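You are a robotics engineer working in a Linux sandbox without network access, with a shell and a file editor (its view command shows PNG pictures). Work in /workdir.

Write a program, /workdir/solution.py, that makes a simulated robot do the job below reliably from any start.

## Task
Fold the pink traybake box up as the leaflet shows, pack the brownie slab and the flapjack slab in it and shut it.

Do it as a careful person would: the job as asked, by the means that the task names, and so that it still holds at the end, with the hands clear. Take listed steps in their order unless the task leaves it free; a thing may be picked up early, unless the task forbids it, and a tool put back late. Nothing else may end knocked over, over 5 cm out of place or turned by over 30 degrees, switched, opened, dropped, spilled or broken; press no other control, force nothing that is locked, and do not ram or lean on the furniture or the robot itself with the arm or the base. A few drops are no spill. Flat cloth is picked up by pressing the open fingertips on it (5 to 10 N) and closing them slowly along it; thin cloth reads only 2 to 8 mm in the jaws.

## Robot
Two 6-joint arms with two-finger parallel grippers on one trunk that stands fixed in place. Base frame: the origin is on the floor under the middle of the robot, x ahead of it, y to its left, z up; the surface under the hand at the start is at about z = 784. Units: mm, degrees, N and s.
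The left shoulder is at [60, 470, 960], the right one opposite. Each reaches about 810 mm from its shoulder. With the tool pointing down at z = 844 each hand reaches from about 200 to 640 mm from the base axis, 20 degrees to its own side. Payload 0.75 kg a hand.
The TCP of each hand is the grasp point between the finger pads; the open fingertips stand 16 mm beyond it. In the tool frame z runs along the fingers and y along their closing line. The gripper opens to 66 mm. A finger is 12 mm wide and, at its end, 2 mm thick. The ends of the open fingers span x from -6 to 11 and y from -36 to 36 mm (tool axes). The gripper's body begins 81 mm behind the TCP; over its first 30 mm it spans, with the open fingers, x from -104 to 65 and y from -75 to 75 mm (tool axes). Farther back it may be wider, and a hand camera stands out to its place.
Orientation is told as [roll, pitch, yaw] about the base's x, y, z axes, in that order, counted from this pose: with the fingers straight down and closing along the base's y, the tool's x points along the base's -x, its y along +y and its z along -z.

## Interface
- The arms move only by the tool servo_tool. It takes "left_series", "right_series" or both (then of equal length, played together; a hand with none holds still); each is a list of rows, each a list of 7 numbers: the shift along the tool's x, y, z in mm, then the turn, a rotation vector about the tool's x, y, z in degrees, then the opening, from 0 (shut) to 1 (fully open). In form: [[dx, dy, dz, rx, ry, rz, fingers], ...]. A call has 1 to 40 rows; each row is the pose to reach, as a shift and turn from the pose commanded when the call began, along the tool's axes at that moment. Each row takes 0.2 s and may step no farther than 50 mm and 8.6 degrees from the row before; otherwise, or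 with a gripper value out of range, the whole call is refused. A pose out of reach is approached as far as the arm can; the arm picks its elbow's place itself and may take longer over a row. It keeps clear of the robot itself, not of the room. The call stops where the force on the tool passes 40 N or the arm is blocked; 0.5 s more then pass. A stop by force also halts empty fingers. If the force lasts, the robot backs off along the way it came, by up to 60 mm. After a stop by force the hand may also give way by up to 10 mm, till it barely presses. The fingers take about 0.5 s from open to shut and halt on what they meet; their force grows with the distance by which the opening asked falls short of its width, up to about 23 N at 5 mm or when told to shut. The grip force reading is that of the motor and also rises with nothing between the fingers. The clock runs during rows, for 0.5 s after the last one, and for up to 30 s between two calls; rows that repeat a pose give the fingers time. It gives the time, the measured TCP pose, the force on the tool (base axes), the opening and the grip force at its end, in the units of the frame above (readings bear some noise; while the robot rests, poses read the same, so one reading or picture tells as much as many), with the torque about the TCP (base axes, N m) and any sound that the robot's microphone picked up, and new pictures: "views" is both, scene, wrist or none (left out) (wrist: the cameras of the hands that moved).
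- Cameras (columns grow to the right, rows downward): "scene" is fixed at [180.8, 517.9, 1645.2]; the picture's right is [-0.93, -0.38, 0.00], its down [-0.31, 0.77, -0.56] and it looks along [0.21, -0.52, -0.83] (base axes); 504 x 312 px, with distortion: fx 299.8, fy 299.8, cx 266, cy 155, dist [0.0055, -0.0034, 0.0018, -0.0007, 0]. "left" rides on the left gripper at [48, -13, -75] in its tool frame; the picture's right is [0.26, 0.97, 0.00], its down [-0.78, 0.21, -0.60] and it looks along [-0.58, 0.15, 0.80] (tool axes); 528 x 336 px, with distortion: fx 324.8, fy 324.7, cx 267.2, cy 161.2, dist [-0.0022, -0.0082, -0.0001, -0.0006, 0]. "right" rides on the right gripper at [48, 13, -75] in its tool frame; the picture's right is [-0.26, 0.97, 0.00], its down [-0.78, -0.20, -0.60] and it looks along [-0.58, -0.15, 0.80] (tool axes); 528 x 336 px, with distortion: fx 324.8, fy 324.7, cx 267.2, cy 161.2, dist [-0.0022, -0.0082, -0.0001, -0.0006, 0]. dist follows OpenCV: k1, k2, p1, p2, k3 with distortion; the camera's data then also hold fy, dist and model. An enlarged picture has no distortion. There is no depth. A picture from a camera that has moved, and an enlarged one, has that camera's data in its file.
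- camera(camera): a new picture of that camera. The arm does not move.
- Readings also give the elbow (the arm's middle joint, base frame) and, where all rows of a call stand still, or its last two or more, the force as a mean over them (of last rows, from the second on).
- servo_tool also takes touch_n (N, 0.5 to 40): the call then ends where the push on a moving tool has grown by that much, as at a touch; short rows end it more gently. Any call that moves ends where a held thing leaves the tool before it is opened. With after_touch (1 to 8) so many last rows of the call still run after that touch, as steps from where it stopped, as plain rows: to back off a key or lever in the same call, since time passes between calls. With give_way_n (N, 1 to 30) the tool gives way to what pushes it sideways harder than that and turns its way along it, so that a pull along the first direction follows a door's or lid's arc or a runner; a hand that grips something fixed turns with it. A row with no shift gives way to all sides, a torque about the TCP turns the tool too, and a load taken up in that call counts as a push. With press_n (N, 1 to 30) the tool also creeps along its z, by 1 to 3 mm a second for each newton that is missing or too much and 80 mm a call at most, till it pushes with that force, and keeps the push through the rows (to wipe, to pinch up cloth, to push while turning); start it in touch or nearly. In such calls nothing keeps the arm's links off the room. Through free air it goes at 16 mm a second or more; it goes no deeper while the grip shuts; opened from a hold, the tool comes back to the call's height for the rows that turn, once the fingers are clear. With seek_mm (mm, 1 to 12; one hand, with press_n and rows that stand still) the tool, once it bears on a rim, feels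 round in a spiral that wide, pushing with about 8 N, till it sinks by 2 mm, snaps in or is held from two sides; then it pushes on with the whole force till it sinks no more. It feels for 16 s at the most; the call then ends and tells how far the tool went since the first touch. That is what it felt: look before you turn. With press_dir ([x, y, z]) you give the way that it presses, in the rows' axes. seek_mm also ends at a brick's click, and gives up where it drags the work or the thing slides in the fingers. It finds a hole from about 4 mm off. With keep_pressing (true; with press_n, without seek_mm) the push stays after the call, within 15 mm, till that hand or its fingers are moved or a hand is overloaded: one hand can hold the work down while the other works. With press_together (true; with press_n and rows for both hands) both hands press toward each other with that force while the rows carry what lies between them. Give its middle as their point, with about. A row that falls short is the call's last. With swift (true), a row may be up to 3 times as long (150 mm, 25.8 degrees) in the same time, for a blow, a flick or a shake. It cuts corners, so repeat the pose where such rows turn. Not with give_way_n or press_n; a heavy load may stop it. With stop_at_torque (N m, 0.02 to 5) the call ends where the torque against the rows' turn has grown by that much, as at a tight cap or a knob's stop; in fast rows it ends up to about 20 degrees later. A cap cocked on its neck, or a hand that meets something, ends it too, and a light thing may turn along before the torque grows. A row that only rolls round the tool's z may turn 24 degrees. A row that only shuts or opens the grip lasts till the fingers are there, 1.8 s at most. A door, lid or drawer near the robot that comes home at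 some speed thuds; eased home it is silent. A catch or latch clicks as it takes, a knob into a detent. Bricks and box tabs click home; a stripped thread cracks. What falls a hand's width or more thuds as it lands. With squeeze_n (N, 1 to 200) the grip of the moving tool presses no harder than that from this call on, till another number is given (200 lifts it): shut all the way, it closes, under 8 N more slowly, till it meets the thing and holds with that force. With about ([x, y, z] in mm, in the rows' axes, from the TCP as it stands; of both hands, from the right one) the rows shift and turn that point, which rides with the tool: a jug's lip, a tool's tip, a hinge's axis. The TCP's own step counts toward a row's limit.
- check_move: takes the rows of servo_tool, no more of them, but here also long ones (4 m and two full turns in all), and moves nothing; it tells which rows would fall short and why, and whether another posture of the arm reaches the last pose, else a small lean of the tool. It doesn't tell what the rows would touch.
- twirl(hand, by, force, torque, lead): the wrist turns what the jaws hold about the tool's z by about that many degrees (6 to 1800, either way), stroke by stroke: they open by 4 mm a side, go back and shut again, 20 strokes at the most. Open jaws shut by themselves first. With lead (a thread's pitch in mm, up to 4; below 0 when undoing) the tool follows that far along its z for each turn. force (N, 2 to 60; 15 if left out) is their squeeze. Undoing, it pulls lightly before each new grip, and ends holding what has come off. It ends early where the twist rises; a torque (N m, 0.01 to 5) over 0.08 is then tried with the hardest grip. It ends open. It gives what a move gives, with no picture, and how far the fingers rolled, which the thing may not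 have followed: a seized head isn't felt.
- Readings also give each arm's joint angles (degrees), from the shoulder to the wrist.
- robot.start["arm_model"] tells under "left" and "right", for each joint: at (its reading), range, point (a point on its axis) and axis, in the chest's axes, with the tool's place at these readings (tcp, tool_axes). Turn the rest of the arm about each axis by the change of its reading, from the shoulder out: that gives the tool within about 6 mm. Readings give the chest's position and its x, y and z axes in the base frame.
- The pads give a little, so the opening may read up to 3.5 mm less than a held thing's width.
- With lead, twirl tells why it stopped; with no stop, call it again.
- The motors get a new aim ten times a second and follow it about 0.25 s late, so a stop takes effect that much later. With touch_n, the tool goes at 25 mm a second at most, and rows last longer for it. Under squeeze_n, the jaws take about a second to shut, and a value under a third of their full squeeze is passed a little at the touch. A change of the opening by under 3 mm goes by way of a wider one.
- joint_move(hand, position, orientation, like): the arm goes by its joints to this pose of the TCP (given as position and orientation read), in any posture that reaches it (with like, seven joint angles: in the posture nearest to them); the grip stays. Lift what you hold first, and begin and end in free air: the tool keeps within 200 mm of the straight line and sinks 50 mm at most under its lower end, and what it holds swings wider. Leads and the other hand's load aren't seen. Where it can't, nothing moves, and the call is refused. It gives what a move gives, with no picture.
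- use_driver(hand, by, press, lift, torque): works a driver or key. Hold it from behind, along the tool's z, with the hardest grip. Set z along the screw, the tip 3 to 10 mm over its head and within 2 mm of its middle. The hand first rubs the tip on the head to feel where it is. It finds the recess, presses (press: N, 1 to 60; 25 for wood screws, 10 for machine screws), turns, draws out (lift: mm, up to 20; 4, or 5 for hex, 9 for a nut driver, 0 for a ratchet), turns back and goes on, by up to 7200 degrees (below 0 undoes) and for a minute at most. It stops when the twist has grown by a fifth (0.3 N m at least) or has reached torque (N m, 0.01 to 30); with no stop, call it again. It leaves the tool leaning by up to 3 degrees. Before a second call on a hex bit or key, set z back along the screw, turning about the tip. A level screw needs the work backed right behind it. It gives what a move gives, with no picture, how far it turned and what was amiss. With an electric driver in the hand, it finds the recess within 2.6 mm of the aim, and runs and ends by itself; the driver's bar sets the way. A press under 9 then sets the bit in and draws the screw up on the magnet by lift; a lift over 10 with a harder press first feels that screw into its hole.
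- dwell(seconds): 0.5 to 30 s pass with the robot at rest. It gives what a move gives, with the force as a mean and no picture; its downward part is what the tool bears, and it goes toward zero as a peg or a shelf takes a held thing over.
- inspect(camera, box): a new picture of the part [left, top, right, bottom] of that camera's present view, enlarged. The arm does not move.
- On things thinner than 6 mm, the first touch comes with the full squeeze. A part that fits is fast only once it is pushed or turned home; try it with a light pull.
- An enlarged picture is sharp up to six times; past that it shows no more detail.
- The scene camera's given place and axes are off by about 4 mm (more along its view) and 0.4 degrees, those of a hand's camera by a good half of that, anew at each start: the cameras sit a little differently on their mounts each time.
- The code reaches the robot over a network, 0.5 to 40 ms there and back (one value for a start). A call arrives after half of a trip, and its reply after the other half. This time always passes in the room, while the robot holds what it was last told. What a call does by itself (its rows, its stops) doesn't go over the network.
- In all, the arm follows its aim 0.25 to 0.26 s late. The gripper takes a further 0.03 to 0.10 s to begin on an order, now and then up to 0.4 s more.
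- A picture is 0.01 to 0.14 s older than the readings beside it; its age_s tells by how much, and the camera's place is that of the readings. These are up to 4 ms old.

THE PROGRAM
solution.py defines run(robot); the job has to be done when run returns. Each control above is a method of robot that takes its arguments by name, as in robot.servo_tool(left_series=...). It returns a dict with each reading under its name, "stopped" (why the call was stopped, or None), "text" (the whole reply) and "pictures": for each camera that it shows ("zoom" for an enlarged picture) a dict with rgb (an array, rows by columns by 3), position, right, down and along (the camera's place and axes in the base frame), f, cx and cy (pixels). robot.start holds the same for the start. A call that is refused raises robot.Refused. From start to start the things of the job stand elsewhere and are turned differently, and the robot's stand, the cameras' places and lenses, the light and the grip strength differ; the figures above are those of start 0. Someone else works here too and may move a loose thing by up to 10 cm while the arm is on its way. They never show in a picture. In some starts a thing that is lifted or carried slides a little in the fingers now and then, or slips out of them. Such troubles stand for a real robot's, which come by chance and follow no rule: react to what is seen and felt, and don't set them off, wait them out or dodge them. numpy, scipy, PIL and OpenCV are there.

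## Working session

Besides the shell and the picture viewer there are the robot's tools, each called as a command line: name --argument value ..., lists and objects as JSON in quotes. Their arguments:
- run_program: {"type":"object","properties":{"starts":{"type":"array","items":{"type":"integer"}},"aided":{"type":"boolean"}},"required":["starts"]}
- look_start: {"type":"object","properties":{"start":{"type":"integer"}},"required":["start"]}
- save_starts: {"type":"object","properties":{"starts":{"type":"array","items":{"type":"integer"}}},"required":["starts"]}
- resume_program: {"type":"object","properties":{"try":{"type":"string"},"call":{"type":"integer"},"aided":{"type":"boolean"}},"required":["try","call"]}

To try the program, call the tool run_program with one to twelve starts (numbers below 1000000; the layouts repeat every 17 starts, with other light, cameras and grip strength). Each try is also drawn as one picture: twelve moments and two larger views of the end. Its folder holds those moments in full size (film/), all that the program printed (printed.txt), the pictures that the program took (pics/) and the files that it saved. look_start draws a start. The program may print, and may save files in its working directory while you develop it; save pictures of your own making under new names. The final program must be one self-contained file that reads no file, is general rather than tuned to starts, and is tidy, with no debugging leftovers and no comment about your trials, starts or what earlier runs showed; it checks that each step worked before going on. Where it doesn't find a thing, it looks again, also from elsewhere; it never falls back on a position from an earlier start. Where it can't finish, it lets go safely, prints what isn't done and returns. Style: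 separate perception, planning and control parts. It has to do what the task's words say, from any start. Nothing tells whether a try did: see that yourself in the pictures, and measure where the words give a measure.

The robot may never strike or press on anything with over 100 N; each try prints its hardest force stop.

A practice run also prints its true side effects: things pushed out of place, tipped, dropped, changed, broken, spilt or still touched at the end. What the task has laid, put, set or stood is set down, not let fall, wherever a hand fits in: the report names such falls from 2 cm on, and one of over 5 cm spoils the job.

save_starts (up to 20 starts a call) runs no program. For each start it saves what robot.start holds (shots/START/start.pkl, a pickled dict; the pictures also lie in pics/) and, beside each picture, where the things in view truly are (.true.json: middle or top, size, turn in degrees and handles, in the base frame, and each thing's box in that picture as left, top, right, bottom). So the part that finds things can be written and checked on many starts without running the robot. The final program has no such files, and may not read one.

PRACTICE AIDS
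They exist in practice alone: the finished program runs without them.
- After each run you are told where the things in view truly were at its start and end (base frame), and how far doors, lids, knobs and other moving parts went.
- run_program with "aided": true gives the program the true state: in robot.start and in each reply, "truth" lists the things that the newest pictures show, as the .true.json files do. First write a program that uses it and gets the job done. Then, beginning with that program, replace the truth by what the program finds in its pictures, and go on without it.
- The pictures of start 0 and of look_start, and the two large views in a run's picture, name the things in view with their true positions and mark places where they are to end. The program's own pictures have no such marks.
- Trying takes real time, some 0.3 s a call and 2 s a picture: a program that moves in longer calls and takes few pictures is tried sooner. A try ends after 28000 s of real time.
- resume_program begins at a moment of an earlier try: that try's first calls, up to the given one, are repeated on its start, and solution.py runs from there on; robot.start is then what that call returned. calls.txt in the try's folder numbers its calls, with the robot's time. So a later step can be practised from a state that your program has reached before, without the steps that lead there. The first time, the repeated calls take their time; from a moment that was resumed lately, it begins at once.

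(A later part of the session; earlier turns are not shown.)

```bash
cd /workdir && cat src/b_perception.py; cat dev/harness.py; cat mk.py; cat ed.py
```

```text
# =============================================================================
# Perception
# =============================================================================

def ramp(values, zero, one):
    return np.clip((values - zero) / (one - zero), 0, 1)


class Camera:
    def __init__(self, data, frame):
        self.frame, self.size = frame, vec(*data["rgb"].shape[1::-1])
        self.focal, self.centre = vec(data["f"], data.get("fy", data["f"])), vec(data["cx"], data["cy"])
        self.distortion = data.get("dist", np.zeros(5))

    def project(self, points):
        local = self.frame.into(points)
        x, y = np.moveaxis(np.clip(local[..., :2] / np.maximum(local[..., 2:], 1e-3), -1.6, 1.6), -1, 0)
        k1, k2, p1, p2, k3 = self.distortion
        r = x * x + y * y
        scale = 1 + r * (k1 + r * (k2 + r * k3))
        return np.stack([x * scale + 2 * p1 * x * y + p2 * (r + 2 * x * x),
                         y * scale + p1 * (r + 2 * y * y) + 2 * p2 * x * y], -1) * self.focal + self.centre

    def pixel_size(self, point):
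        return np.linalg.norm(point - self.frame.p) / self.focal[0]


class Picture(Camera):
    """A picture with its camera's frame, its colours relative to white, and where the dark robot hides things."""

    def __init__(self, data, frame, doubt):
        """`doubt` tells by how much the camera may be off, in mm and in degrees about its PIVOT."""
        super().__init__(data, frame)
        self.doubt = doubt
        rgb = cv2.GaussianBlur(data["rgb"].astype("float32"), (0, 0), 0.6) + 6
        red, blue, self.light = np.log(rgb[..., 0] / rgb[..., 1]), np.log(rgb[..., 2] / rgb[..., 1]), rgb.mean(2)
        grey = (np.abs(red) < 0.22) & (np.abs(blue) < 0.3) & (rgb.max(2) < 250)
        grey &= self.light >= np.percentile(self.light[grey], 60) if grey.any() else False
        self.red, self.blue = (tint - (np.median(tint[grey]) if grey.any() else 0) for tint in (red, blue))
        pink = self.red + 1.5 * np.minimum(cv2.blur(self.blue, (3, 3)) + 0.03, 0)
        card = (pink > 0.3) & (self.light > 50)
        usual = (np.percentile(pink[card], 30), np.median(self.light[card])) if card.sum() > 300 else (0.45, 150)
        pink, shade = pink / usual[0], self.light / usual[1]
        dark = (shade < 0.72) & (cv2.blur(pink, (3, 3)) < 0.7 + 0.3 * ramp(shade, 0.6, 0.4))
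        self.pink = np.clip(pink, 0, 1)
        self.hidden = cv2.dilate(cv2.erode(dark.astype("float32"), np.ones((5, 5))), np.ones((11, 11)))


def sample(layer, pixels, outside=0.0):
    return ndimage.map_coordinates(layer, [pixels[..., 1], pixels[..., 0]], order=1, cval=outside)


def given_frame(data):
    u, _, v = np.linalg.svd(np.column_stack([data["right"], data["down"], data["along"]]))
    return Frame(vec(*data["position"]), u @ v)


PIVOT = 100 * EZ  # in a camera's axes; near the fingertips, for a hand's camera

# ---- following the box ------------------------------------------------------

def crease_along(name, a, b):
    """The crease that an edge of a panel lies along, or None for a cut edge."""
    for crease in CREASES:
        parent, hinge, outward, _ = PANELS[crease]
        if name in (crease, parent) and np.abs((np.array([a, b]) - hinge) @ outward).max() < 1:
            return crease
    return None


def edges(outline):
    """Each edge of a polygon with the way out of it."""
    sense = np.sign(cv2.contourArea(outline.astype("float32"), True))
    corners = lifted(outline, 0)
    return [(a, b, sense * np.cross(unit(b - a), EZ)) for a, b in zip(corners, np.roll(corners, -1, 0))]


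def _rim_table():
    """Points along the flat panels' edges: place, the way out of the card, panel, and whether it is a cut edge."""
    rows = []
    for index, (name, panel) in enumerate(PANELS.items()):
        for a, b, out in edges(panel.outline):
            length, crease = np.linalg.norm(b - a), crease_along(name, a, b)
            if length > 8 and crease in (None, name):
                rows += [(a + s * unit(b - a), out, index, not crease) for s in np.linspace(3, length - 3, int(length / 4))]
    return map(np.array, zip(*rows))


def _faces(name):
    """The planes that bound a flat panel: normals, distances, and which are pink, as cut edges aren't."""
    outline = PANELS[name].outline
    rows = [(out, out @ a, bool(crease_along(name, a, b))) for a, b, out in edges(outline[ConvexHull(outline).vertices])]
    return [np.array(part) for part in zip((EZ, CARD, True), (-EZ, 0, True), *rows)]


RIM, RIM_OUT, RIM_PANEL, RIM_CUT = _rim_table()
FACES = [_faces(name) for name in PANELS]
MOVED_BY = np.array([[hangs_on(name, crease) for crease in CREASES] for name in PANELS])
Rims = namedtuple("Rims", "points across along panel")


def cast(frames, eye, points):
    """For rays from the eye through points: at what part of that way they meet a panel, and whether it is pink there."""
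    met, pink = np.full(points.shape[:-1], np.inf), np.zeros(points.shape[:-1], bool)
    for frame, (normals, distances, colours) in zip(frames, FACES):
        rates = (points - eye) @ (frame.R @ normals.T) + 1e-9
        crossings = (distances - normals @ frame.into(eye)) / rates
        entries = np.where(rates < 0, crossings, -np.inf)
        entry = entries.max(-1)
        first = (entry > 0) & (entry < np.minimum(met, np.where(rates > 0, crossings, np.inf).min(-1)))
        met[first], pink[first] = entry[first], colours[entries[first].argmax(-1)]
    return met, pink


def visible_rims(box, picture, among=slice(None)):
    """The rim points at which a picture should show the pink end, with the ways across and along the rim."""
    frames = [box.frame.times(frame) for frame in panel_frames(box.angles).values()]
    eye, panel = picture.frame.p, RIM_PANEL[among]
    origins, axes = (np.array(part)[panel] for part in zip(*frames))
    normal, outward = axes[:, :, 2], np.einsum("nij,nj->ni", axes, RIM_OUT[among])
    middle = np.einsum("nij,nj->ni", axes, RIM[among] + CARD / 2 * EZ) + origins
    sight, distance = units(eye - middle), np.linalg.norm(eye - middle, axis=1)
    side, along = np.sign(np.sum(sight * normal, 1, keepdims=True)), np.cross(normal, outward)
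    across = side * units(np.cross(along, sight))
    points = middle + CARD / 2 * np.where(RIM_CUT[among, None], side * normal, across)
    blur = np.maximum(1.1 * distance / picture.focal[0], 1.2)[:, None] * across
    met, pink = cast(frames, eye, np.array([points - blur, points, points + blur]))
    keep = pink[0] & ~pink[2] & ((1 - met[1]) * distance < 4)
    return Rims(points[keep], across[keep], along[keep], panel[keep])


def find_rims(picture, rims, reach):
    """Where across each rim, within `reach` mm, the pink falls off most: offset, fall, and whether the place shows."""
    step = max(0.7 * picture.pixel_size(rims.points.mean(0)), 0.45) if len(rims.points) else 1.0
    count = int(reach / step) + 4
    offsets = np.arange(-count, count + 1) * step
    start, end, beside = picture.project(rims.points + np.array([0 * rims.along, rims.across, 1.3 * rims.along]))
    pixels = start[:, None] + offsets[:, None] * (end - start)[:, None]
    pink = np.mean([sample(picture.pink, pixels + k * (beside - start)[:, None]) for k in (-1, 0, 1)], 0)
    shows = sample(picture.hidden, pixels, 1.0) == 0
    fall, offsets = (pink[:, :-4] - pink[:, 4:]) * (shows[:, :-4] & shows[:, 4:]), offsets[2:-2]
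    best = 1 + np.argmax((fall * (1 - 0.35 * (offsets / offsets[-1]) ** 2))[:, 1:-1], 1)
    before, peak, after = (fall[np.arange(len(fall)), best + k] for k in (-1, 0, 1))
    offset = offsets[best] + step / 2 * np.clip((before - after) / np.minimum(before - 2 * peak + after, -1e-6), -2, 2)
    return offset, peak * (peak >= np.maximum(before, after)), shows[:, count - 2] & shows[:, count + 2]


def support(box, pictures, crease):
    """How well the pictures bear out the rims that hang on a crease."""
    scores, own = np.zeros(len(PANELS)), list(PANELS).index(crease)
    for picture in pictures:
        rims = visible_rims(box, picture, MOVED_BY[RIM_PANEL, CREASES.index(crease)])
        offset, fall, shows = find_rims(picture, rims, 2.5)
        np.add.at(scores, rims.panel, (np.minimum(fall, 0.6) / (1 + (offset / 4) ** 2) - 0.2) * shows)
    return scores[own] + np.maximum(np.delete(scores, own), -1).sum()  # those farther out may stand at other angles


def search_angle(box, pictures, crease):
    """Tries all angles of one crease; the inner wall's takes the narrow wall top along."""
    def turned(by):
        share = 0.45 * (crease == "inner wall")
        return box._replace(angles={**box.angles, crease: box.angles[crease] + (1 - share) * by,
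                                    "wall top": box.angles["wall top"] + share * by})

    now = box.angles[crease] + box.angles["wall top"] * (crease == "inner wall")
    low, high = (-3 if PANELS[crease].parent == "base" else -33), (185 if crease == "inner wall" else 125)
    turns = [by for by in np.arange(-210, 210, 3.5) if low < now + by < high or by == 0]
    return turned(max(turns, key=lambda by: support(turned(by), pictures, crease) - min(abs(by) / 10, 2)))


def search_place(box, pictures, reach):
    """Tries places and turns of the whole box within `reach` mm, on ever finer grids."""
    step = reach / 6
    while True:
        grid = np.array(list(product(range(-6, 7), range(-6, 7), [0]))) * step
        turns = np.arange(-5, 6) * step / 3.3
        scores = np.zeros((len(turns), len(grid)))
        for picture in pictures:
            rims = visible_rims(box, picture)
            pairs = rims.points[::3] - box.frame.p + np.multiply.outer([-0.8 * step, 0.8 * step], rims.across[::3])
            for score, by in zip(scores, turns):
                pixels = picture.project(pairs[:, None] @ about_z(by).T + grid[:, None] + box.frame.p)
                inner, outer = sample(picture.pink, pixels)
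                score += np.sum((inner - outer - 0.1) * (sample(picture.hidden, pixels[1], 1.0) == 0), 1)
        i, j = np.unravel_index(np.argmax(scores - np.linalg.norm(grid, axis=1) / reach), scores.shape)
        box = box._replace(frame=Frame(box.frame.p + grid[j], about_z(turns[i]) @ box.frame.R))
        if step < 4:
            return box
        step /= 2.7


Fit = namedtuple("Fit", "box covariance shown matched")


def fit(box, pictures, doubts, reaches=(7, 4, 2.5, 2.5)):
    """Moves the box, its creases and the pictures' frames till the rims lie on the edges that the pictures show.

    `doubts` are the spreads of the box's x, y and yaw and of each crease. The result tells the covariance of these
    and of each picture's shift and turn, and for each panel how many rim points showed and how many matched.
    """
    spreads = np.concatenate([doubts] + [np.repeat(picture.doubt, 3) for picture in pictures])
    change = np.zeros(len(spreads))
    for reach in reaches:
        rows, offsets, noises, panels, shown = [], [], [], [], np.zeros(len(PANELS))
        frames = [box.frame.times(frame) for frame in panel_frames(box.angles).values()][1:]
        hinges = [(frame.out(PANELS[name].hinge), frame.R @ np.cross(PANELS[name].outward, EZ))
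                  for name, frame in zip(CREASES, frames)]
        for i, picture in enumerate(pictures):
            rims = visible_rims(box, picture)
            offset, fall, shows = find_rims(picture, rims, reach)
            lever = [np.radians(np.cross(rims.points - origin, rims.across)) @ axis
                     for origin, axis in [(box.frame.p, EZ), *hinges, (picture.frame.out(PIVOT), np.eye(3))]]
            row = np.zeros((len(offset), len(spreads)))
            row[:, :len(doubts)] = np.column_stack([rims.across[:, :2], lever[0], np.transpose(lever[1:-1]) * MOVED_BY[rims.panel]])
            row[:, len(doubts) + 6 * i:][:, :6] = -np.column_stack([rims.across, lever[-1]])
            found = fall > 0.25
            rows.append(row[found]), offsets.append(offset[found]), panels.append(rims.panel[found])
            noises.append(0.4 + 0.5 * np.linalg.norm(rims.points[found] - picture.frame.p, axis=1) / picture.focal[0])
            shown += np.bincount(rims.panel[shows | found], minlength=len(PANELS))
        rows, offsets, noises, panels = map(np.concatenate, (rows, offsets, noises, panels))
        step = np.zeros(len(spreads))
        for width in np.geomspace(reach, max(reach / 5, 0.8), 6):
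            weights = 1 / noises ** 2 / (1 + ((offsets - rows @ step) / width) ** 2) ** 2
            covariance = np.linalg.inv(rows.T * weights @ rows + np.diag(spreads ** -2.0))
            step = covariance @ (rows.T * weights @ offsets - change / spreads ** 2)
        change += step
        box = Box(Frame(box.frame.p + (*step[:2], 0), about_z(step[2]) @ box.frame.R),
                  {name: box.angles[name] + by for name, by in zip(CREASES, step[3:])})
        for picture, (shift, tilt) in zip(pictures, step[len(doubts):].reshape(-1, 2, 3)):
            pivot, R = picture.frame.out(PIVOT), turn(tilt)
            picture.frame = Frame(pivot + shift - R @ pivot, R).times(picture.frame)
    matched = np.bincount(panels[np.abs(offsets - rows @ step) < 1.5 * noises], minlength=len(PANELS))
    return Fit(box, covariance, shown, matched)


def convincing(result):
    return result.matched.sum() > max(40, 0.55 * result.shown.sum())


def follow(box, pictures, changed):
    """The box as the pictures show it, after the given creases have been worked on; None if it isn't near its place."""
    frames = [picture.frame for picture in pictures]
    doubts = np.r_[6, 6, 3, [10 if name in changed else 0.5 + 3 * (abs(box.angles[name]) > 3) for name in CREASES]]
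    best = None
    for reach in (15, 130):
        for picture, frame in zip(pictures, frames):
            picture.frame = frame
        guess = search_place(box, pictures, reach)
        for crease in changed:
            guess = guess if crease == "wall top" else search_angle(guess, pictures, crease)
        result = fit(guess, pictures, doubts)
        if best is None or result.matched.sum() > 1.15 * best.matched.sum():
            best = result
        if best.matched.sum() > max(80, 0.72 * best.shown.sum()):
            break
    return best if convincing(best) else None


# ---- finding the blank and the slabs ----------------------------------------

def table_grid(step):
    """Points, by x and y, over all of the table that the arms may reach."""
    return np.stack(np.meshgrid(np.arange(150, 800, step), np.arange(-450, 700, step), TABLE_Z, indexing="ij"), -1)[:, :, 0]


def find_blank(pictures):
    """The flat blank, wherever it lies, or None."""
    step = 6.0
    grid = table_grid(step)
    views = [(picture, picture.project(grid)) for picture in pictures]
    pink = sum((sample(picture.pink, pixels) - 0.4) * (1 - sample(picture.hidden, pixels, 1.0)) for picture, pixels in views)
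    places = []
    for yaw in range(-180, 180, 4):
        shape = np.zeros((117, 117), "float32")
        for panel in PANELS.values():
< truncated lines 278-320 >
...  likeness = np.array([slab_likeness(picture, colours, origins, R, 3.0).T for R in turns])
        i, j = np.unravel_index(np.argmax(likeness @ (2, 1, 1, 1)), likeness.shape[:2])
        slab = Frame(origins[j], turns[i])
    return slab if likeness[i, j].min() > least and likeness[i, j].mean() > least + 0.2 else None


def find_slab(picture, name):
    """A slab that lies flat anywhere in a picture, or None."""
    band, cake = colours = slab_colours(picture, name)
    grid = table_grid(6.0)
    pixels = picture.project(grid + SLAB[2] * EZ)
    likely = (cv2.blur(sample(band, pixels), (5, 5)) > 0.6) & (cv2.blur(sample(cake, pixels), (19, 19)) > 0.07)
    if not likely.any():
        return None
    origins, yaws = grid[likely], np.arange(-90, 90, 10)
    scores = np.array([slab_likeness(picture, colours, origins, about_z(yaw), 11.0).prod(0) for yaw in yaws])
    i, j = np.unravel_index(scores.argmax(), scores.shape)
    return fit_slab(picture, name, Frame(origins[j], about_z(yaws[i])), 0.55)


# ---- calibrating the arms on the flat blank ---------------------------------

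View = namedtuple("View", "hand joints picture place")


def locate_camera(picture, blank, reach):
    """Moves a picture's frame till it fits the flat blank; gives the covariance of its shift and turn, or None."""
    picture.frame = blank.frame.times(search_place(blank, [picture], reach).frame.inverse()).times(picture.frame)
    result = fit(blank, [picture], np.full(3 + len(CREASES), 1e-3), (min(reach / 2, 12), 6, 4, 2.5, 2.5))
    return result.covariance[-6:, -6:] if convincing(result) else None


def calibrate(views, blanks, models):
    """The arm models and the blank's places that explain the hands' views of it best, and the views that agree."""
    count = len(ArmModel.USUAL)
    usual = np.r_[ArmModel.USUAL, ArmModel.USUAL, np.ravel([(*blank.frame.p[:2], blank.frame.yaw) for blank in blanks])]
    spread = np.r_[ArmModel.SPREAD, ArmModel.SPREAD, [12, 12, 2] * len(blanks)]
    values = np.r_[models["left"].errors, models["right"].errors, usual[2 * count:]]
    scatter = np.diag(np.repeat([0.7, 0.18], 3) ** 2)

    def unpack(x):
        return ({hand: ArmModel(hand, x[i * count:][:count]) for i, hand in enumerate(HANDS)},
                [blank._replace(frame=Frame.on_table(*place)) for blank, place in zip(blanks, x[2 * count:].reshape(-1, 3))])

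    def misses(x):
        arms, places = unpack(x)
        rows = [np.zeros(0)]
        for view, seen, weight in located:
            told, seen = arms[view.hand].camera(view.joints), places[view.place].frame.times(seen)
            rows.append(weight @ np.r_[seen.out(PIVOT) - told.out(PIVOT), turn_of(seen.R @ told.R.T)])
        return np.concatenate(rows)

    for reach in (50, 10):
        located = []
        for view in views:
            view.picture.frame = models[view.hand].camera(view.joints)
            covariance = locate_camera(view.picture, blanks[view.place], reach)
            if covariance is not None:
                located.append((view, blanks[view.place].frame.inverse().times(view.picture.frame),
                                np.linalg.inv(np.linalg.cholesky(covariance + scatter))))
        start = misses(values)
        slopes = np.transpose([(misses(values + 0.01 * step) - start) / 0.01 for step in np.diag(spread)])
        for width in np.geomspace(20, 4, 8):
            miss = misses(values)
            sizes = np.linalg.norm(miss.reshape(-1, 6), axis=1)
            weighted = slopes.T / np.repeat(1 + (sizes / width) ** 2, 6)
            values = values - spread * np.linalg.solve(weighted @ slopes + np.eye(len(values)),
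                                                       weighted @ miss + (values - usual) / spread)
        models, blanks = unpack(values)
    return models, blanks, [view for (view, _, _), size in zip(located, sizes) if size < 5]


# ---------------- dev harness ----------------
import pickle, base64, zlib, sys, traceback
np.set_printoptions(precision=1, suppress=True, linewidth=200)
LOG = []; CKPT = {}
def freeze(x):
    if isinstance(x, Proxy): return ('@robot',)
    if isinstance(x, tuple) and hasattr(x, '_fields'): return ('@nt', type(x).__name__, [freeze(v) for v in x])
    if isinstance(x, dict): return {k: freeze(v) for k, v in x.items() if k not in ('pictures', 'truth')}
    if isinstance(x, list): return [freeze(v) for v in x]
    if type(x).__name__ in globals() and hasattr(x, '__dict__'): return ('@ob', type(x).__name__, freeze(x.__dict__))
    return x
def thaw(x, robot):
    if isinstance(x, tuple) and x and isinstance(x[0], str):
        if x[0] == '@robot': return robot
        if x[0] == '@nt': return globals()[x[1]](*[thaw(v, robot) for v in x[2]])
        if x[0] == '@ob':
            o = object.__new__(globals()[x[1]]); o.__dict__.update(thaw(x[2], robot)); return o
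    if isinstance(x, dict): return {k: thaw(v, robot) for k, v in x.items()}
    if isinstance(x, list): return [thaw(v, robot) for v in x]
    return x
def tname(n): return n.replace('pink traybake box ', '').replace('pink traybake box', 'base').replace('left', 'near').replace('right', 'far').replace('lid ', '')
def short(n): return ''.join(w[0] for w in n.split()).upper() if n not in ('flap', 'front wall') else n[:2].upper()
CENTRE = {'base': (0, 0), 'near front ear': (-111, -102.7), 'far front ear': (111, -102.7), 'near back ear': (-111, 102.6), 'far back ear': (111, 102.6), 'inner wall': (0, -171.8), 'wall top': (0, -139.1), 'front wall': (0, -106.2), 'near side': (-111.1, 0), 'far side': (111.1, 0), 'near wing': (-99.4, 210.7), 'far wing': (99.4, 210.7), 'back wall': (0, 106.2), 'lid': (0, 207.3), 'flap': (0, 303.5)}
def true_state(truth, old):
    T = {tname(t['name']): t for t in truth}
    ang = {n: T[n]['now'] if n in T and 'now' in T[n] else old.get(n, 0.) for n in PANELS if n != 'base'}
    F = panel_frames(ang); ns = [n for n in CENTRE if n in T]
    if len(ns) < 3: return None, ang, T
    a = np.array([complex(*F[n].out([*CENTRE[n], 1.4])[:2]) for n in ns]); b = np.array([complex(*T[n]['centre'][:2]) for n in ns])
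    r = np.sum((b - b.mean()) * np.conj(a - a.mean())); r /= abs(r); c = b.mean() - r * a.mean()
    x = [c.real, c.imag, np.degrees(np.angle(r))]
    miss = [n for n in ang if n not in T and any(PANELS[m].parent == n or PANELS.get(PANELS[m].parent or 'base').parent == n for m in ns)]
    if miss:
        def res(v):
            F = panel_frames({**ang, **dict(zip(miss, v[3:]))}); B = Frame.on_table(*v[:3])
            return np.r_[np.concatenate([B.out(F[n].out([*CENTRE[n], 1.4])) - T[n]['centre'] for n in ns]), 0.01 * (v[3:] - [ang[n] for n in miss])]
        x = least_squares(res, x + [ang[n] for n in miss]).x; ang.update(zip(miss, x[3:]))
    return Frame.on_table(*x[:3]), ang, T
def pose_text(f): return '(%.0f %.0f %.1f)' % (*f.p[:2], f.yaw)
class Proxy:
    def __init__(s, robot, n): s._r = robot; s.n = n; s.start = robot.start; s.Refused = robot.Refused; s.job = None; s.tag = ''; s.truth = {}
    def __getattr__(s, name):
        def call(**kw):
            r = getattr(s._r, name)(**kw); s.n += 1
            if name not in ('camera', 'inspect'): s.truth = {}
            s.truth.update({t['name']: t for t in r.get('truth') or [] if r.get('pictures')})
            LOG.append({'n': s.n, 'tag': s.tag, 'call': name, 'kw': kw, 'r': dict(r), 'at': where()})
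            if r.get('heard'): print('  SOUND', s.n, r['heard'])
            if r.get('stopped') or 'out of reach' in r.get('text', ''): print('  STOP', s.n, where(), [l[:110] for l in r['text'].split('\n') if 'reach' in l or 'stopped' in l])
            return r
        return call
def where(): return '/'.join([f.name for f in traceback.extract_stack() if f.name in vars(Job) or f.name in ('stroke', 'hold', 'grip_wall', 'hover', 'rise', 'back_off', 'settle')][-3:])
def truth_now(job):
    tr = list(job.rig.robot.truth.values())
    if not tr: return None, None, {}
    box, ang, T = true_state(tr, job.__dict__.setdefault('true_angles', {})); job.true_angles = ang
    return box and job.__dict__.get('gauge', Frame(np.zeros(3), np.eye(3))).times(box), ang, T
def peek(job):
    old = dict(job.__dict__.get('true_angles', {})); job.eyes.scene(job.frame.out(box_corners(job.angles))); box, ang, T = truth_now(job)
    if box: print('  %d peek %s %s' % (job.rig.robot.n, pose_text(box), ' '.join('%s=%.0f' % (short(n), a) for n, a in ang.items() if abs(a - old.get(n, 0)) > 1)))
_follow = follow; JOB = []
def follow(box, pictures, changed):
    frames = [p.frame for p in pictures]; r = _follow(box, pictures, changed)
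    if not JOB or 'find_blank' in where(): return r
    job = JOB[0]; old = dict(job.__dict__.get('true_angles', {})); tb, ang, T = truth_now(job); n = job.rig.robot.n
    LOG[-1]['look'] = freeze(dict(box=box, frames=frames, changed=changed, true=(tb and Box(tb, ang)), got=r and r.box))
    if not r: print('  %d LOST' % n); return Fit(Box(tb, {c: ang[c] if c in T else box.angles[c] for c in CREASES}), 0, 0, 0) if USE_TRUTH and tb else r
    f, a = r.box; sd = dict(zip(CREASES, np.sqrt(np.diag(r.covariance))[3:])); o = ''
    if tb:
        e = np.r_[(f.p - tb.p)[:2], wrap(f.yaw - tb.yaw)]
        if np.abs(e * (1, 1, 2)).max() > 2.5: o += ' ERR%s' % e
        for c in CREASES:
            if c in changed[-1:] or abs(ang[c] - old.get(c, 0)) > 3 or (abs(a[c] - ang[c]) > 5 and c in T and (c in changed or abs(a[c] - box.angles[c]) > 2)):
                o += ' %s=%.0f%s' % (short(c), ang[c], '' if c in T else '?') + ('(%+.0f~%.0f)' % (a[c] - ang[c], sd[c]) if abs(a[c] - ang[c]) > 2.5 else '')
    else: o += ''.join(' %s=%.0f~%.0f' % (short(c), a[c], sd[c]) for c in CREASES if c in changed or abs(a[c] - box.angles[c]) > 4)
    if r.matched.sum() < 0.65 * r.shown.sum(): o += ' poor%d/%d' % (r.matched.sum(), r.shown.sum())
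    if off_place(f, job.__dict__.get('told', Frame.on_table(0, 0, 0))) > 0.5: o = ' ' + pose_text(f) + o; job.told = f
    if o: print('  %d %s%s' % (n, where().split('/')[-1][:8], o))
    if USE_TRUTH and tb: r = r._replace(box=Box(f if np.abs(e * (1, 1, 2)).max() < 4 else tb, {c: ang[c] if c in T and abs(ang[c] - a[c]) > 4 else a[c] for c in CREASES}))
    return r
_calibrate = calibrate
def calibrate(views, blanks, models):
    m, b, v = _calibrate(views, blanks, models)
    if JOB:
        job = JOB[0]; job.__dict__.pop('gauge', None); tb = truth_now(job)[0]
        if tb: job.gauge = b[-1].frame.times(tb.inverse())
        print('  cal %d+%d/%d' % (*[sum(x.hand == h for x in v) for h in HANDS], len(views)), pose_text(b[-1].frame), tb and np.r_[(b[-1].frame.p - tb.p)[:2], b[-1].frame.yaw - tb.yaw])
        LOG[-1]['cal'] = freeze(dict(models=m, blanks=b))
    return m, b, v
_fit_slab = fit_slab
def fit_slab(picture, name, slab, least=0.4):
    f = _fit_slab(picture, name, slab, least)
    if JOB:
        job = JOB[0]; t = job.rig.robot.truth.get(name + ' slab'); LOG[-1]['slab'] = freeze(dict(frame=picture.frame, name=name, slab=slab, got=f))
        o = 'none' if not f else pose_text(job.frame.inverse().times(f))
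        if t and f:
            g = job.gauge.times(Frame(np.array(t['centre']) - 9 * EZ, about_z(t['yaw'] - 90))); e = np.r_[f.p - g.p, wrap(f.yaw - g.yaw, 180)]
            if np.abs(e).max() > 2.5 or t.get('tilt', 0) > 3: o += ' ERR%s tilt %s' % (e, t.get('tilt'))
            elif 'set_down' not in where(): return f
        print('  %d %s %s %s' % (job.rig.robot.n, where().split('/')[-1][:8], name[0], o))
    return f
_move = Rig.move
TRACE = []
def noisy_move(rig, left=None, right=None, **k):
    n = max(len(left or []), len(right or [])); job = JOB[0]
    if n > 1 and not DRY and where().split('/')[-1] in TRACE and 'swing' not in {f.name for f in traceback.extract_stack()}:
        for i in range(n):
            _move(rig, left and [left[min(i, len(left) - 1)]], right and [right[min(i, len(right) - 1)]], **k)
            for h, p in zip(HANDS, (left, right)):
                a = rig.arms[h]
                if p: print('  %s%s e%s' % (h[0], job.frame.into(a.tips.p).round().astype(int), ((a.tips.p - a.pose.p) @ job.frame.R).round().astype(int)), end='')
            peek(job)
        return
    _move(rig, left, right, **k)
    if DRY: return
    LOG[-1]['arms'] = {h: dict(p=job.frame.into(a.tips.p), e=(a.tips.p - a.pose.p) @ job.frame.R, F=a.pose.force @ job.frame.R, w=a.width) for (h, a), p in zip(rig.arms.items(), (left, right)) if p}
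    for h, a in LOG[-1]['arms'].items():
        if np.abs(a['e']).max() > VERBOSE and a['p'][2] < 140: print('  %d %s %s %s err %s w%.0f' % (rig.robot.n, where().split('/')[-1][:8], h[0], a['p'].round().astype(int), a['e'].round().astype(int), a['w']))
Rig.move = noisy_move
USE_TRUTH = False; DRY = False; VERBOSE = 12; BLOB = None
ALL = 'survey square_up start_creases fold_sides fold_ears right_sides raise_front lock_front pack fold_lid_panels raise_back shut back_off'.split(); STEPS = ALL
def run(robot):
    so = sys.stdout
    if not DRY: sys.stdout = open('out.txt', 'w', 1)
    try:
        if BLOB:
            n, st = pickle.loads(zlib.decompress(base64.b64decode(BLOB))); rb = Proxy(robot, n); job = thaw(st, rb)
        else:
            rb = Proxy(robot, 0); job = Job(rb)
        JOB[:] = [job]
        for step in STEPS:
            name = step if isinstance(step, str) else step.__name__; rb.tag = name
            print('==', name, rb.n, 't%.0f' % job.rig.reply['clock'])
            getattr(job, step)() if isinstance(step, str) else step(job)
            if not DRY: v = job.views; job.views = []; CKPT[name] = (rb.n, freeze(job)); job.views = v
        print('== end', rb.n, 't%.0f' % job.rig.reply['clock'])
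    except Exception as e:
        print('EXC', repr(e), [(f.name, f.lineno) for f in traceback.extract_tb(e.__traceback__)][1:])
        if not DRY: peek(job)
    finally:
        if not DRY: pickle.dump(LOG, open('log.pkl', 'wb')); pickle.dump(CKPT, open('ckpt.pkl', 'wb')); sys.stdout.close(); sys.stdout = so
"""mk.py EXP.py [RUN STEP] : build a dev solution.py (optionally resuming after STEP of RUN)"""
import sys,glob,pickle,base64,zlib,numpy as np
s=''.join(open(f).read() for f in sorted(glob.glob('/workdir/src/*.py')))+open('/workdir/dev/harness.py').read()
if len(sys.argv)>2:
    r=sys.argv[2].split('_')+['*']; d=glob.glob('/workdir/runs/%03d_start%s'%(int(r[0]),r[1]))[0]; c=pickle.load(open(d+'/ckpt.pkl','rb'))[sys.argv[3]]
    s+='BLOB=%r\n'%base64.b64encode(zlib.compress(pickle.dumps(c))); print('resume',d.split('/')[-1],'call',c[0])
open('/workdir/solution.py','w').write(s+open(sys.argv[1]).read()); compile(s,'s','exec')
def ed(f,*pairs):
    import glob
    p=glob.glob('/workdir/src/%s_*.py'%f)[0] if len(f)==1 else '/workdir/'+f
    s=open(p).read()
    for a,b in zip(pairs[::2],pairs[1::2]):
        if isinstance(a,tuple):
            i=s.index(a[0]); j=s.index(a[1],i+1) if a[1] else len(s); s=s[:i]+b+s[j:]
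        else:
            assert a in s,('missing',a); s=s.replace(a,b)
    open(p,'w').write(s)
```

```bash
cd /workdir && sed -n 276,322p src/b_perception.py; cat o.sh; cat dry.py; ls runs | tail -20
```

```text
        shape = np.zeros((117, 117), "float32")
        for panel in PANELS.values():
            corners = lifted(panel.outline, 0) @ about_z(yaw).T
            cv2.fillPoly(shape, [np.round(corners[:, 1::-1] / step + 58).astype("int32")], 1)
        scores = cv2.filter2D(pink.astype("float32"), -1, shape, borderType=cv2.BORDER_CONSTANT)
        places.append((scores.max(), *grid.reshape(-1, 3)[scores.argmax(), :2], yaw))
    result = follow(Box(Frame.on_table(*max(places)[1:]), dict.fromkeys(CREASES, 0.0)), pictures, ())
    return result and result.box


def slab_colours(picture, name):
    """How much each pixel looks like a slab's paper band, and like its cake."""
    red, blue = cv2.blur(picture.red, (3, 3)), cv2.blur(picture.blue, (3, 3))
    if name == "flapjack":
        return ramp(red, -0.05, -0.22), ramp(blue, -0.15, -0.38) * ramp(red, 0, 0.1)
    bright = ramp(picture.light / np.percentile(picture.light, 92), 0.45, 0.65)
    return (cv2.morphologyEx(bright * ramp(np.abs(red), 0.3, 0.18), cv2.MORPH_CLOSE, np.ones((5, 5))),
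            (1 - bright) * (0.3 + 0.7 * ramp(red - blue, 0.08, 0.22)) * ramp(red + 2 * blue, 0.5, 0.3))


def slab_likeness(picture, colours, origins, R, step):
    """For slabs at these origins: how like a slab its band and its two ends look, and how unlike it the ground round it."""
    half = SLAB / 2
    x, y = (part.ravel() for part in np.meshgrid(*(np.linspace(0.7 - size, size - 0.7, int(2 * size / step)) for size in half[:2])))
    top = np.column_stack([x, y, np.full(len(x), SLAB[2])])
    ring = rim_points(np.array([(1, 1), (-1, 1), (-1, -1), (1, -1)]) * (half[:2] + step / 2), step)
    eye = (picture.frame.p - origins.mean(0)) @ R
    facing_eye = np.any((np.abs(ring) > half[:2]) & (np.sign(ring) * (eye[:2] - ring) > 0), 1)
    ring = np.column_stack([ring, SLAB[2] * ~facing_eye])
    band, cake = colours

    def mean(layer, points):
        return sample(layer, picture.project(points @ R.T + origins[:, None]), 0.5).mean(1)

    return np.array([mean(band, top[np.abs(y) < BAND / 2]), mean(cake, top[y > BAND / 2]), mean(cake, top[y < -BAND / 2]),
                     1 - mean(cake, ring)])


def fit_slab(picture, name, slab, least=0.4):
    """Moves and turns a slab in its plane till it fits a picture; None if it doesn't."""
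    colours = [cv2.GaussianBlur(layer, (0, 0), 1.0 / picture.pixel_size(slab.p)) for layer in slab_colours(picture, name)]
    shifts = np.array(list(product(range(-2, 3), range(-2, 3), [0])))
    for step in (5, 2.5, 1.2, 0.6):
        origins, turns = slab.out(shifts * step), [slab.R @ about_z(by * step) for by in range(-2, 3)]
        likeness = np.array([slab_likeness(picture, colours, origins, R, 3.0).T for R in turns])
        i, j = np.unravel_index(np.argmax(likeness @ (2, 1, 1, 1)), likeness.shape[:2])
        slab = Frame(origins[j], turns[i])
cat $(ls -d /workdir/runs/* | tail -1)/out.txt | python3 -c "
import sys,re
s=sys.stdin.read()
s=re.sub(r'\n +\d+ truth',' |',s); s=re.sub(r' +',' ',s); s=re.sub(r'\.0\b','',s).replace('[ ','[').replace(', ',' ')
print(s)"
"""dry.py [x y yaw]: run the built solution.py on a fake robot, report clearances"""
import sys,pickle,numpy as np
G={'__name__':'sol'}; exec(compile(open('/workdir/solution.py').read(),'solution.py','exec'),G); globals().update({k:v for k,v in G.items() if k[0]!='_'})
G['DRY']=True; G['VERBOSE']=0
def surf(P):
    h=ConvexHull(P); E={tuple(sorted((s[i],s[j]))) for s in h.simplices for i,j in ((0,1),(1,2),(0,2))}
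    return np.vstack([np.linspace(P[a],P[b],int(np.linalg.norm(P[a]-P[b])/12)+2) for a,b in E])
FS=surf(FINGER.points); PS=np.vstack([surf(s.points) for s in PALM])
def pts(p): return np.vstack([(FS+p.gap/2*EY)*(1,s,1) for s in (1,-1)]+[PS])@p.R.T+p.p
def fill(o):
    g=np.mgrid[o[:,0].min():o[:,0].max():10,o[:,1].min():o[:,1].max():10].reshape(2,-1).T
    return lifted(np.vstack([rim_points(o,4),[p for p in g if cv2.pointPolygonTest(o.astype('float32'),tuple(map(float,p)),False)>=0] or o]),1.4)
PP={n:fill(p.outline) for n,p in PANELS.items()}
FR=[]
class Fake:
    Refused=RuntimeError
    def __init__(s): s.start=pickle.load(open('/workdir/shots/11/start.pkl','rb'))
    def attach(s,job): s.job=job
    def dwell(s,**k): return {}
F=Fake(); SEQ={}; F.t=0; F.mv=[]
_c=Arm.command
def command(a,pose,moving=True):
    SEQ.setdefault(a.hand,[]).append(pose); return _c(a,pose,moving)
Arm.command=command
def send(rig,commands,options):
    job=JOB[0]; n=len(next(iter(SEQ.values()))); W={}
    def note(k,v,lim):
        if v<lim: W[k]=min(W.get(k,1e9),v)
    fr=panel_frames(job.angles); names=[f.name for f in traceback.extract_stack()]
    mv=[]; f=sys._getframe()
    while f:
        if f.f_code.co_name in('act','pinch') and 'name' in f.f_locals and not mv: mv=[f.f_locals['name']]
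        f=f.f_back
    if 'raise_front' in names or 'roll_front' in names or 'grip_wall' in names: mv=['front wall']
    if {'lift_lid','lower_lid','tuck_flap','press_lid'}&set(names) or ('raise_back' in names and 'stroke' in names): mv=mv+['back wall']
    if 'swing' in names or 'hold' in names: mv=[]
    for i in range(n):
        P={h:SEQ[h][i] if h in SEQ else rig.arms[h].pose for h in HANDS}
        P={h:p.opened(60) if p.gap==0 and 'pinch' in names and h=='left' else p for h,p in P.items()}
        note('hands',hand_distance((pts(P['left'])-P['right'].p)@P['right'].R,P['right'].gap).min(),12)
        for h in SEQ:
            p=P[h]; X=pts(p); q=rig.arms[h].model.readings_for(p)
            note(h[0]+'.elbow',q[2],30); note(h[0]+'.q4',q[4],15); note(h[0]+'.q4max',124-q[4],4); note(h[0]+'.q3',172-abs(q[3]),40); note(h[0]+'.q5',172-abs(q[5]),12)
            note(h[0]+'.platform',np.maximum(X[:,0]-182,X[:,2]-833).min(),15); note(h[0]+'.palmz',X[-len(PS):,2].min()-784,20)
            note(h[0]+'.leaflet',(590+(X[:,2]-784)*.35-X[:,0]).min(),0)
            if 'drag' not in names or 'hold' in names or 'grip_wall' in names:
                for m in PANELS:
                    Q=fr[m].out(PP[m])
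                    if any(hangs_on(m,c) for c in mv) or Q[:,2].max()<4: continue
                    note(h[0]+':'+short(m),hand_distance((job.frame.out(Q)-p.p)@p.R,p.gap).min()-1.4,3)
    F.t+=.2*len(next(iter(commands.values())))+.5; rig.reply={'clock':F.t}
    if W: print('  ',where(),' '.join('%s=%.0f'%kv for kv in W.items()))
    for h,c in commands.items():
        a=rig.arms[h]; a.commanded=Frame(*c[-1][:2]); a.joints=a.model.readings_for(a.pose)
        a.width=max(a.pose.gap,56 if 'pinch' in names and 'park' not in names else 46 if a.pose.gap==40 and h=='right' else 8 if job.locked and h=='right' and 15<a.pose.p[2]-784<40 else 0)
    rig.clicks=2
    SEQ.clear()
Rig._send=send
def wait(rig,s): F.t+=s
Rig.wait=wait
def jump(rig,h,p):
    a=rig.arms[h]; a.joints=a.model.readings_for(p); a.restart(chain(h,a.joints).tool,a.pose.gap,True)
Rig.jump=jump
import json
N=int(sys.argv[1]); T={}
for c in ('scene','left','right'): T.update({t['name']:t for t in json.load(open('/workdir/shots/%d/pics/000_%s.true.json'%(N,c)))['things']})
SL={n:Frame.on_table(*T[n+' slab']['centre'][:2],T[n+' slab']['yaw']-90) if n+' slab' in T else Frame.on_table(330,-150,0) for n in SLABS}
def look(job,*ch):
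    for c in ch[-1:]:
        if job.angles[c]>80: job.angles[c]=89.
    if ch==('near back ear','far back ear'): job.angles.update(dict.fromkeys(ch,78.))
Worker.look=look
def study(job,_):
    job.park(*HANDS)
    if not job.found: t=T['pink traybake box']; job.frame=Frame.on_table(*t['centre'][:2],t['yaw']); job.found=True
    for hand,arm in job.rig.arms.items():
        job.park(OTHER[hand])
        for pose in viewpoints(arm.model,job.frame,8,[arm.joints]+[v.joints for v in job.views if v.hand==hand]):
            job.rig.swing(**{hand:pose}); job.views.append(View(hand,arm.joints,None,0))
    job.park(*HANDS)
Job.study_blank=study; Eyes.scene=Eyes.hand=lambda *a:None
G['find_slab']=lambda p,n:SL[n]
def fs(p,n,s,l): SL[n]=s; return s
G['fit_slab']=fs
if len(sys.argv)>2: G['STEPS']=sys.argv[2:]
if len(sys.argv)>2 and 'pack' in sys.argv:
    def skip(job): job.angles.update({n:90. for n in CREASES if not hangs_on(n,'back wall')}); job.locked=True; job.place=job.frame=work_place((70,115),104,job.slabs.values())
    G['STEPS']=['survey',skip,'pack']
G['run'](F)
036_start28
037_start28
038_start28
039_start28
040_start10
040_start15
040_start28
041_start28
042_start10
043_start10
044_start19
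044_start28
045_start17
045_start19
045_start21
045_start27
045_start29
045_start33
046_start19
047_start19
```

```bash
cd /workdir && cat runs/045_start33/out.txt | cut -c1-170; cat ar.py; cat lv.py
```

```text
== survey 0 t0
  cal 7+7/16 (462 128 35.9) [-2.1 -1.7 -0.1]
  68 survey b (-230 -121 -10.9) ERR[ 0.3  3.   0.  -0.9] tilt 0
  68 survey f (13 -289 -62.1) ERR[-3.6  4.2  0.  -0.1] tilt 0
== square_up 68 t102
  72 hold (462 128 35.9)
  78 drag r [-84 -33   6] err [  5 -20   0] w0
  79 drag (405 168 9.3)
  90 drag r [ -15 -112    6] err [  9 -12   0] w0
  91 drag (398 175 5.8)
  cal 13+14/30 (396 178 5.1) [-1.3 -2.9 -0.4]
== start_creases 170 t271
  183 pinch NS=13
  191 pinch l [96  3  5] err [-11   3 -13] w9
  195 pinch (403 179 6.7) FS=3
  207 pinch FS=15
Trouble while trying to lift the inner wall off the table: the left hand can't reach that far
  225 start_cr IW=10(-4~2) FS=15
== fold_sides 225 t416
  245 check_cr NS=88 NFE=-17 NBE=-16
  255 check_cr FS=87 FFE=-12 FBE=-12
  265 check_cr (395 179 7.6) ERR[-3.6 -1.2 -0.1] FS=92(-5~0) FFE=-30(-4~1) FBE=-30
== fold_ears 265 t529
  275 check_cr FS=81 FBE=86
  287 check_cr NS=82 NBE=87
  307 check_cr NS=77 NFE=84
  326 check_cr FS=76 FFE=89
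== right_sides 326 t679
  343 right_si NS=89 FS=92
== raise_front 343 t705
  358 raise_fr FR=50 IW=12
== lock_front 358 t741
  363 drag (402 89 7.2) FR=46 IW=12(-5~3)
  365 drag (399 71 7.0)
  SOUND 384 click, click
  388 roll_fro FR=90 WT=82(-39~7) IW=97(-66~7) NS=90(-5~1) NFE=90(-5~4)
== pack 388 t799
  392 pack_sla b none
Trouble while trying to pack the brownie: the brownie isn't in the jaws
  STOP 405 pack/back_off ['stopped in row 4 (right hand): the held thing left the tool; the commanded pose is now the measured one']
  414 pack FR=90(-92~2) NFE=90(-19~1) FFE=90(-19~1) FBE=86
  416 pack_sla b none
  STOP 426 pack/pack_slab/pick_up ['stopped in row 5 (right hand): the held thing left the tool; the commanded pose is now the measured one']
Trouble while trying to pack the brownie: the brownie isn't in the jaws
  438 pack FR=90(-95~1) IW=97(-5~10) NFE=90(-11~1) FFE=90(-19~1) FBE=86
  440 pack_sla b none
  STOP 450 pack/pack_slab/pick_up ['stopped in row 5 (right hand): the held thing left the tool; the commanded pose is now the measured one']
Trouble while trying to pack the brownie: the brownie isn't in the jaws
  462 pack FR=90(-94~1) WT=82(-6~10) NFE=90(-10~1) FFE=90(-20~1) FBE=86
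  464 pack_sla b none
  STOP 474 pack/pack_slab/pick_up ['stopped in row 5 (right hand): the held thing left the tool; the commanded pose is now the measured one']
  480 set_down b (-27 3 -0.6) ERR[ 0.3  1.2  3.9 -0.7] tilt 1
  486 sight_sl b (-26 1 0.6)
  503 set_down f (147 -195 -34.8) ERR[-1.9  3.3  6.8  0. ] tilt 5
  509 sight_sl f (149 -197 -34.4)
  525 set_down f (27 3 -1.8)
  531 sight_sl f (28 2 -0.6)
== fold_lid_panels 534 t1023
  545 drag (402 -32 0.1)
  563 pinch NW=8
  571 pinch l [ 89 226   5] err [-10   2 -13] w10
  575 pinch FW=4
  587 pinch (406 -29 2.2) FW=16
  601 pinch FL=14
  618 check_cr NW=93
  629 check_cr ERR[0.1 3.4 0.1] FR=90(-7~2) FW=94
  641 check_cr FL=61
== raise_back 641 t1266
  652 raise_ba FBE=86
  660 lift_lid BW=6? FL=59
  670 raise_ba BW=43? L=9 FL=59
== shut 670 t1338
  684 lower_li BW=90(-3~1) L=58(+3~1) FL=59 NBE=90(-5~1) FBE=90(-4~4) poor111/181
  701 press_li L=95(-3~1) FL=85(-9~2)
== back_off 701 t1413
== end 705 t1429
"""ar.py RUN FROM TO : arm log"""
import sys,lv,numpy as np
np.set_printoptions(precision=1,suppress=True,linewidth=200)
L=lv.load(sys.argv[1])
def f(v): return '('+' '.join('%.0f'%x for x in v)+')'
for e in L:
    if int(sys.argv[2])<=e['n']<=int(sys.argv[3]) and e['call'] not in('camera','inspect'):
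        r=e['r']; o=' '.join('%s p%s e%s F%s'%(h[0],f(a['p']),f(a['e']),f(a['F'])) for h,a in e.get('arms',{}).items())
        hs=[h for h in('left','right') if h+'_series' in e['kw']]
        print(e['n'],'t%.0f'%r['clock'],e['at'].split('/')[-1],e['call'][:5] if not hs else '',o,*['w%.1f/%.0f g%.1f f%s'%(r[h+'_grip_width'],66*e['kw'][h+'_series'][-1][6],r[h+'_finger_force'],f(r[h+'_force'])) for h in hs],e['kw'].get('squeeze_n',''),(r['stopped'] or '')[:60])
"""lv.py RUN [from to] [-cN] [-sS] [-k cam] : montage of logged pictures -> pics/m.png"""
import sys,glob,pickle,cv2,numpy as np
def load(run):
    d=sorted(glob.glob('/workdir/runs/*'))[-1] if run=='last' else glob.glob('/workdir/runs/%03d_start%s'%(int(str(run).split('_')[0]),(str(run).split('_')+['*'])[1]))[0]
    f=glob.glob(d+'/**/log.pkl',recursive=True)[0]
    return pickle.load(open(f,'rb'))
def tile(ims,cols,out='/workdir/pics/m.png'):
    H=max(i.shape[0] for i in ims);W=max(i.shape[1] for i in ims)
    cols=min(cols,len(ims)); rows=(len(ims)+cols-1)//cols
    o=np.zeros((H*rows,W*cols,3),np.uint8)
    for k,i in enumerate(ims): o[k//cols*H:k//cols*H+i.shape[0],k%cols*W:k%cols*W+i.shape[1]]=i
    cv2.imwrite(out,o[:,:,::-1])
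if __name__=='__main__':
    o={x[1]:x[2:] for x in sys.argv[1:] if x.startswith('-')}; a=[x for x in sys.argv[1:] if not x.startswith('-')]
    L=load(a[0]); lo,hi=(int(a[1]),int(a[2])) if len(a)>2 else (0,1e9)
    ims=[]
    for e in L:
        for c,p in (e['r'].get('pictures') or {}).items():
            if lo<=e['n']<=hi and ('k' not in o or c in o['k'].split(',')) and ('t' not in o or any(t in e['tag'] for t in o['t'].split(','))):
                im=p['rgb']
                if 'r' in o and p['position'][2]<1300: im=im[::-1,::-1]
                im=(255*(im/255.)**float(o.get('g',0.8))).astype('uint8')
                s=float(o.get('s',1))
                im=cv2.resize(im,None,fx=s,fy=s,interpolation=cv2.INTER_AREA if s<1 else cv2.INTER_CUBIC)
                cv2.putText(im,'%d %s %s'%(e['n'],c,e['tag']),(3,14),0,0.5,(255,255,0),1); ims.append(im)
    print(len(ims)); tile(ims,int(o.get('c',3)),'/workdir/pics/%s.png'%o.get('o','m'))
```

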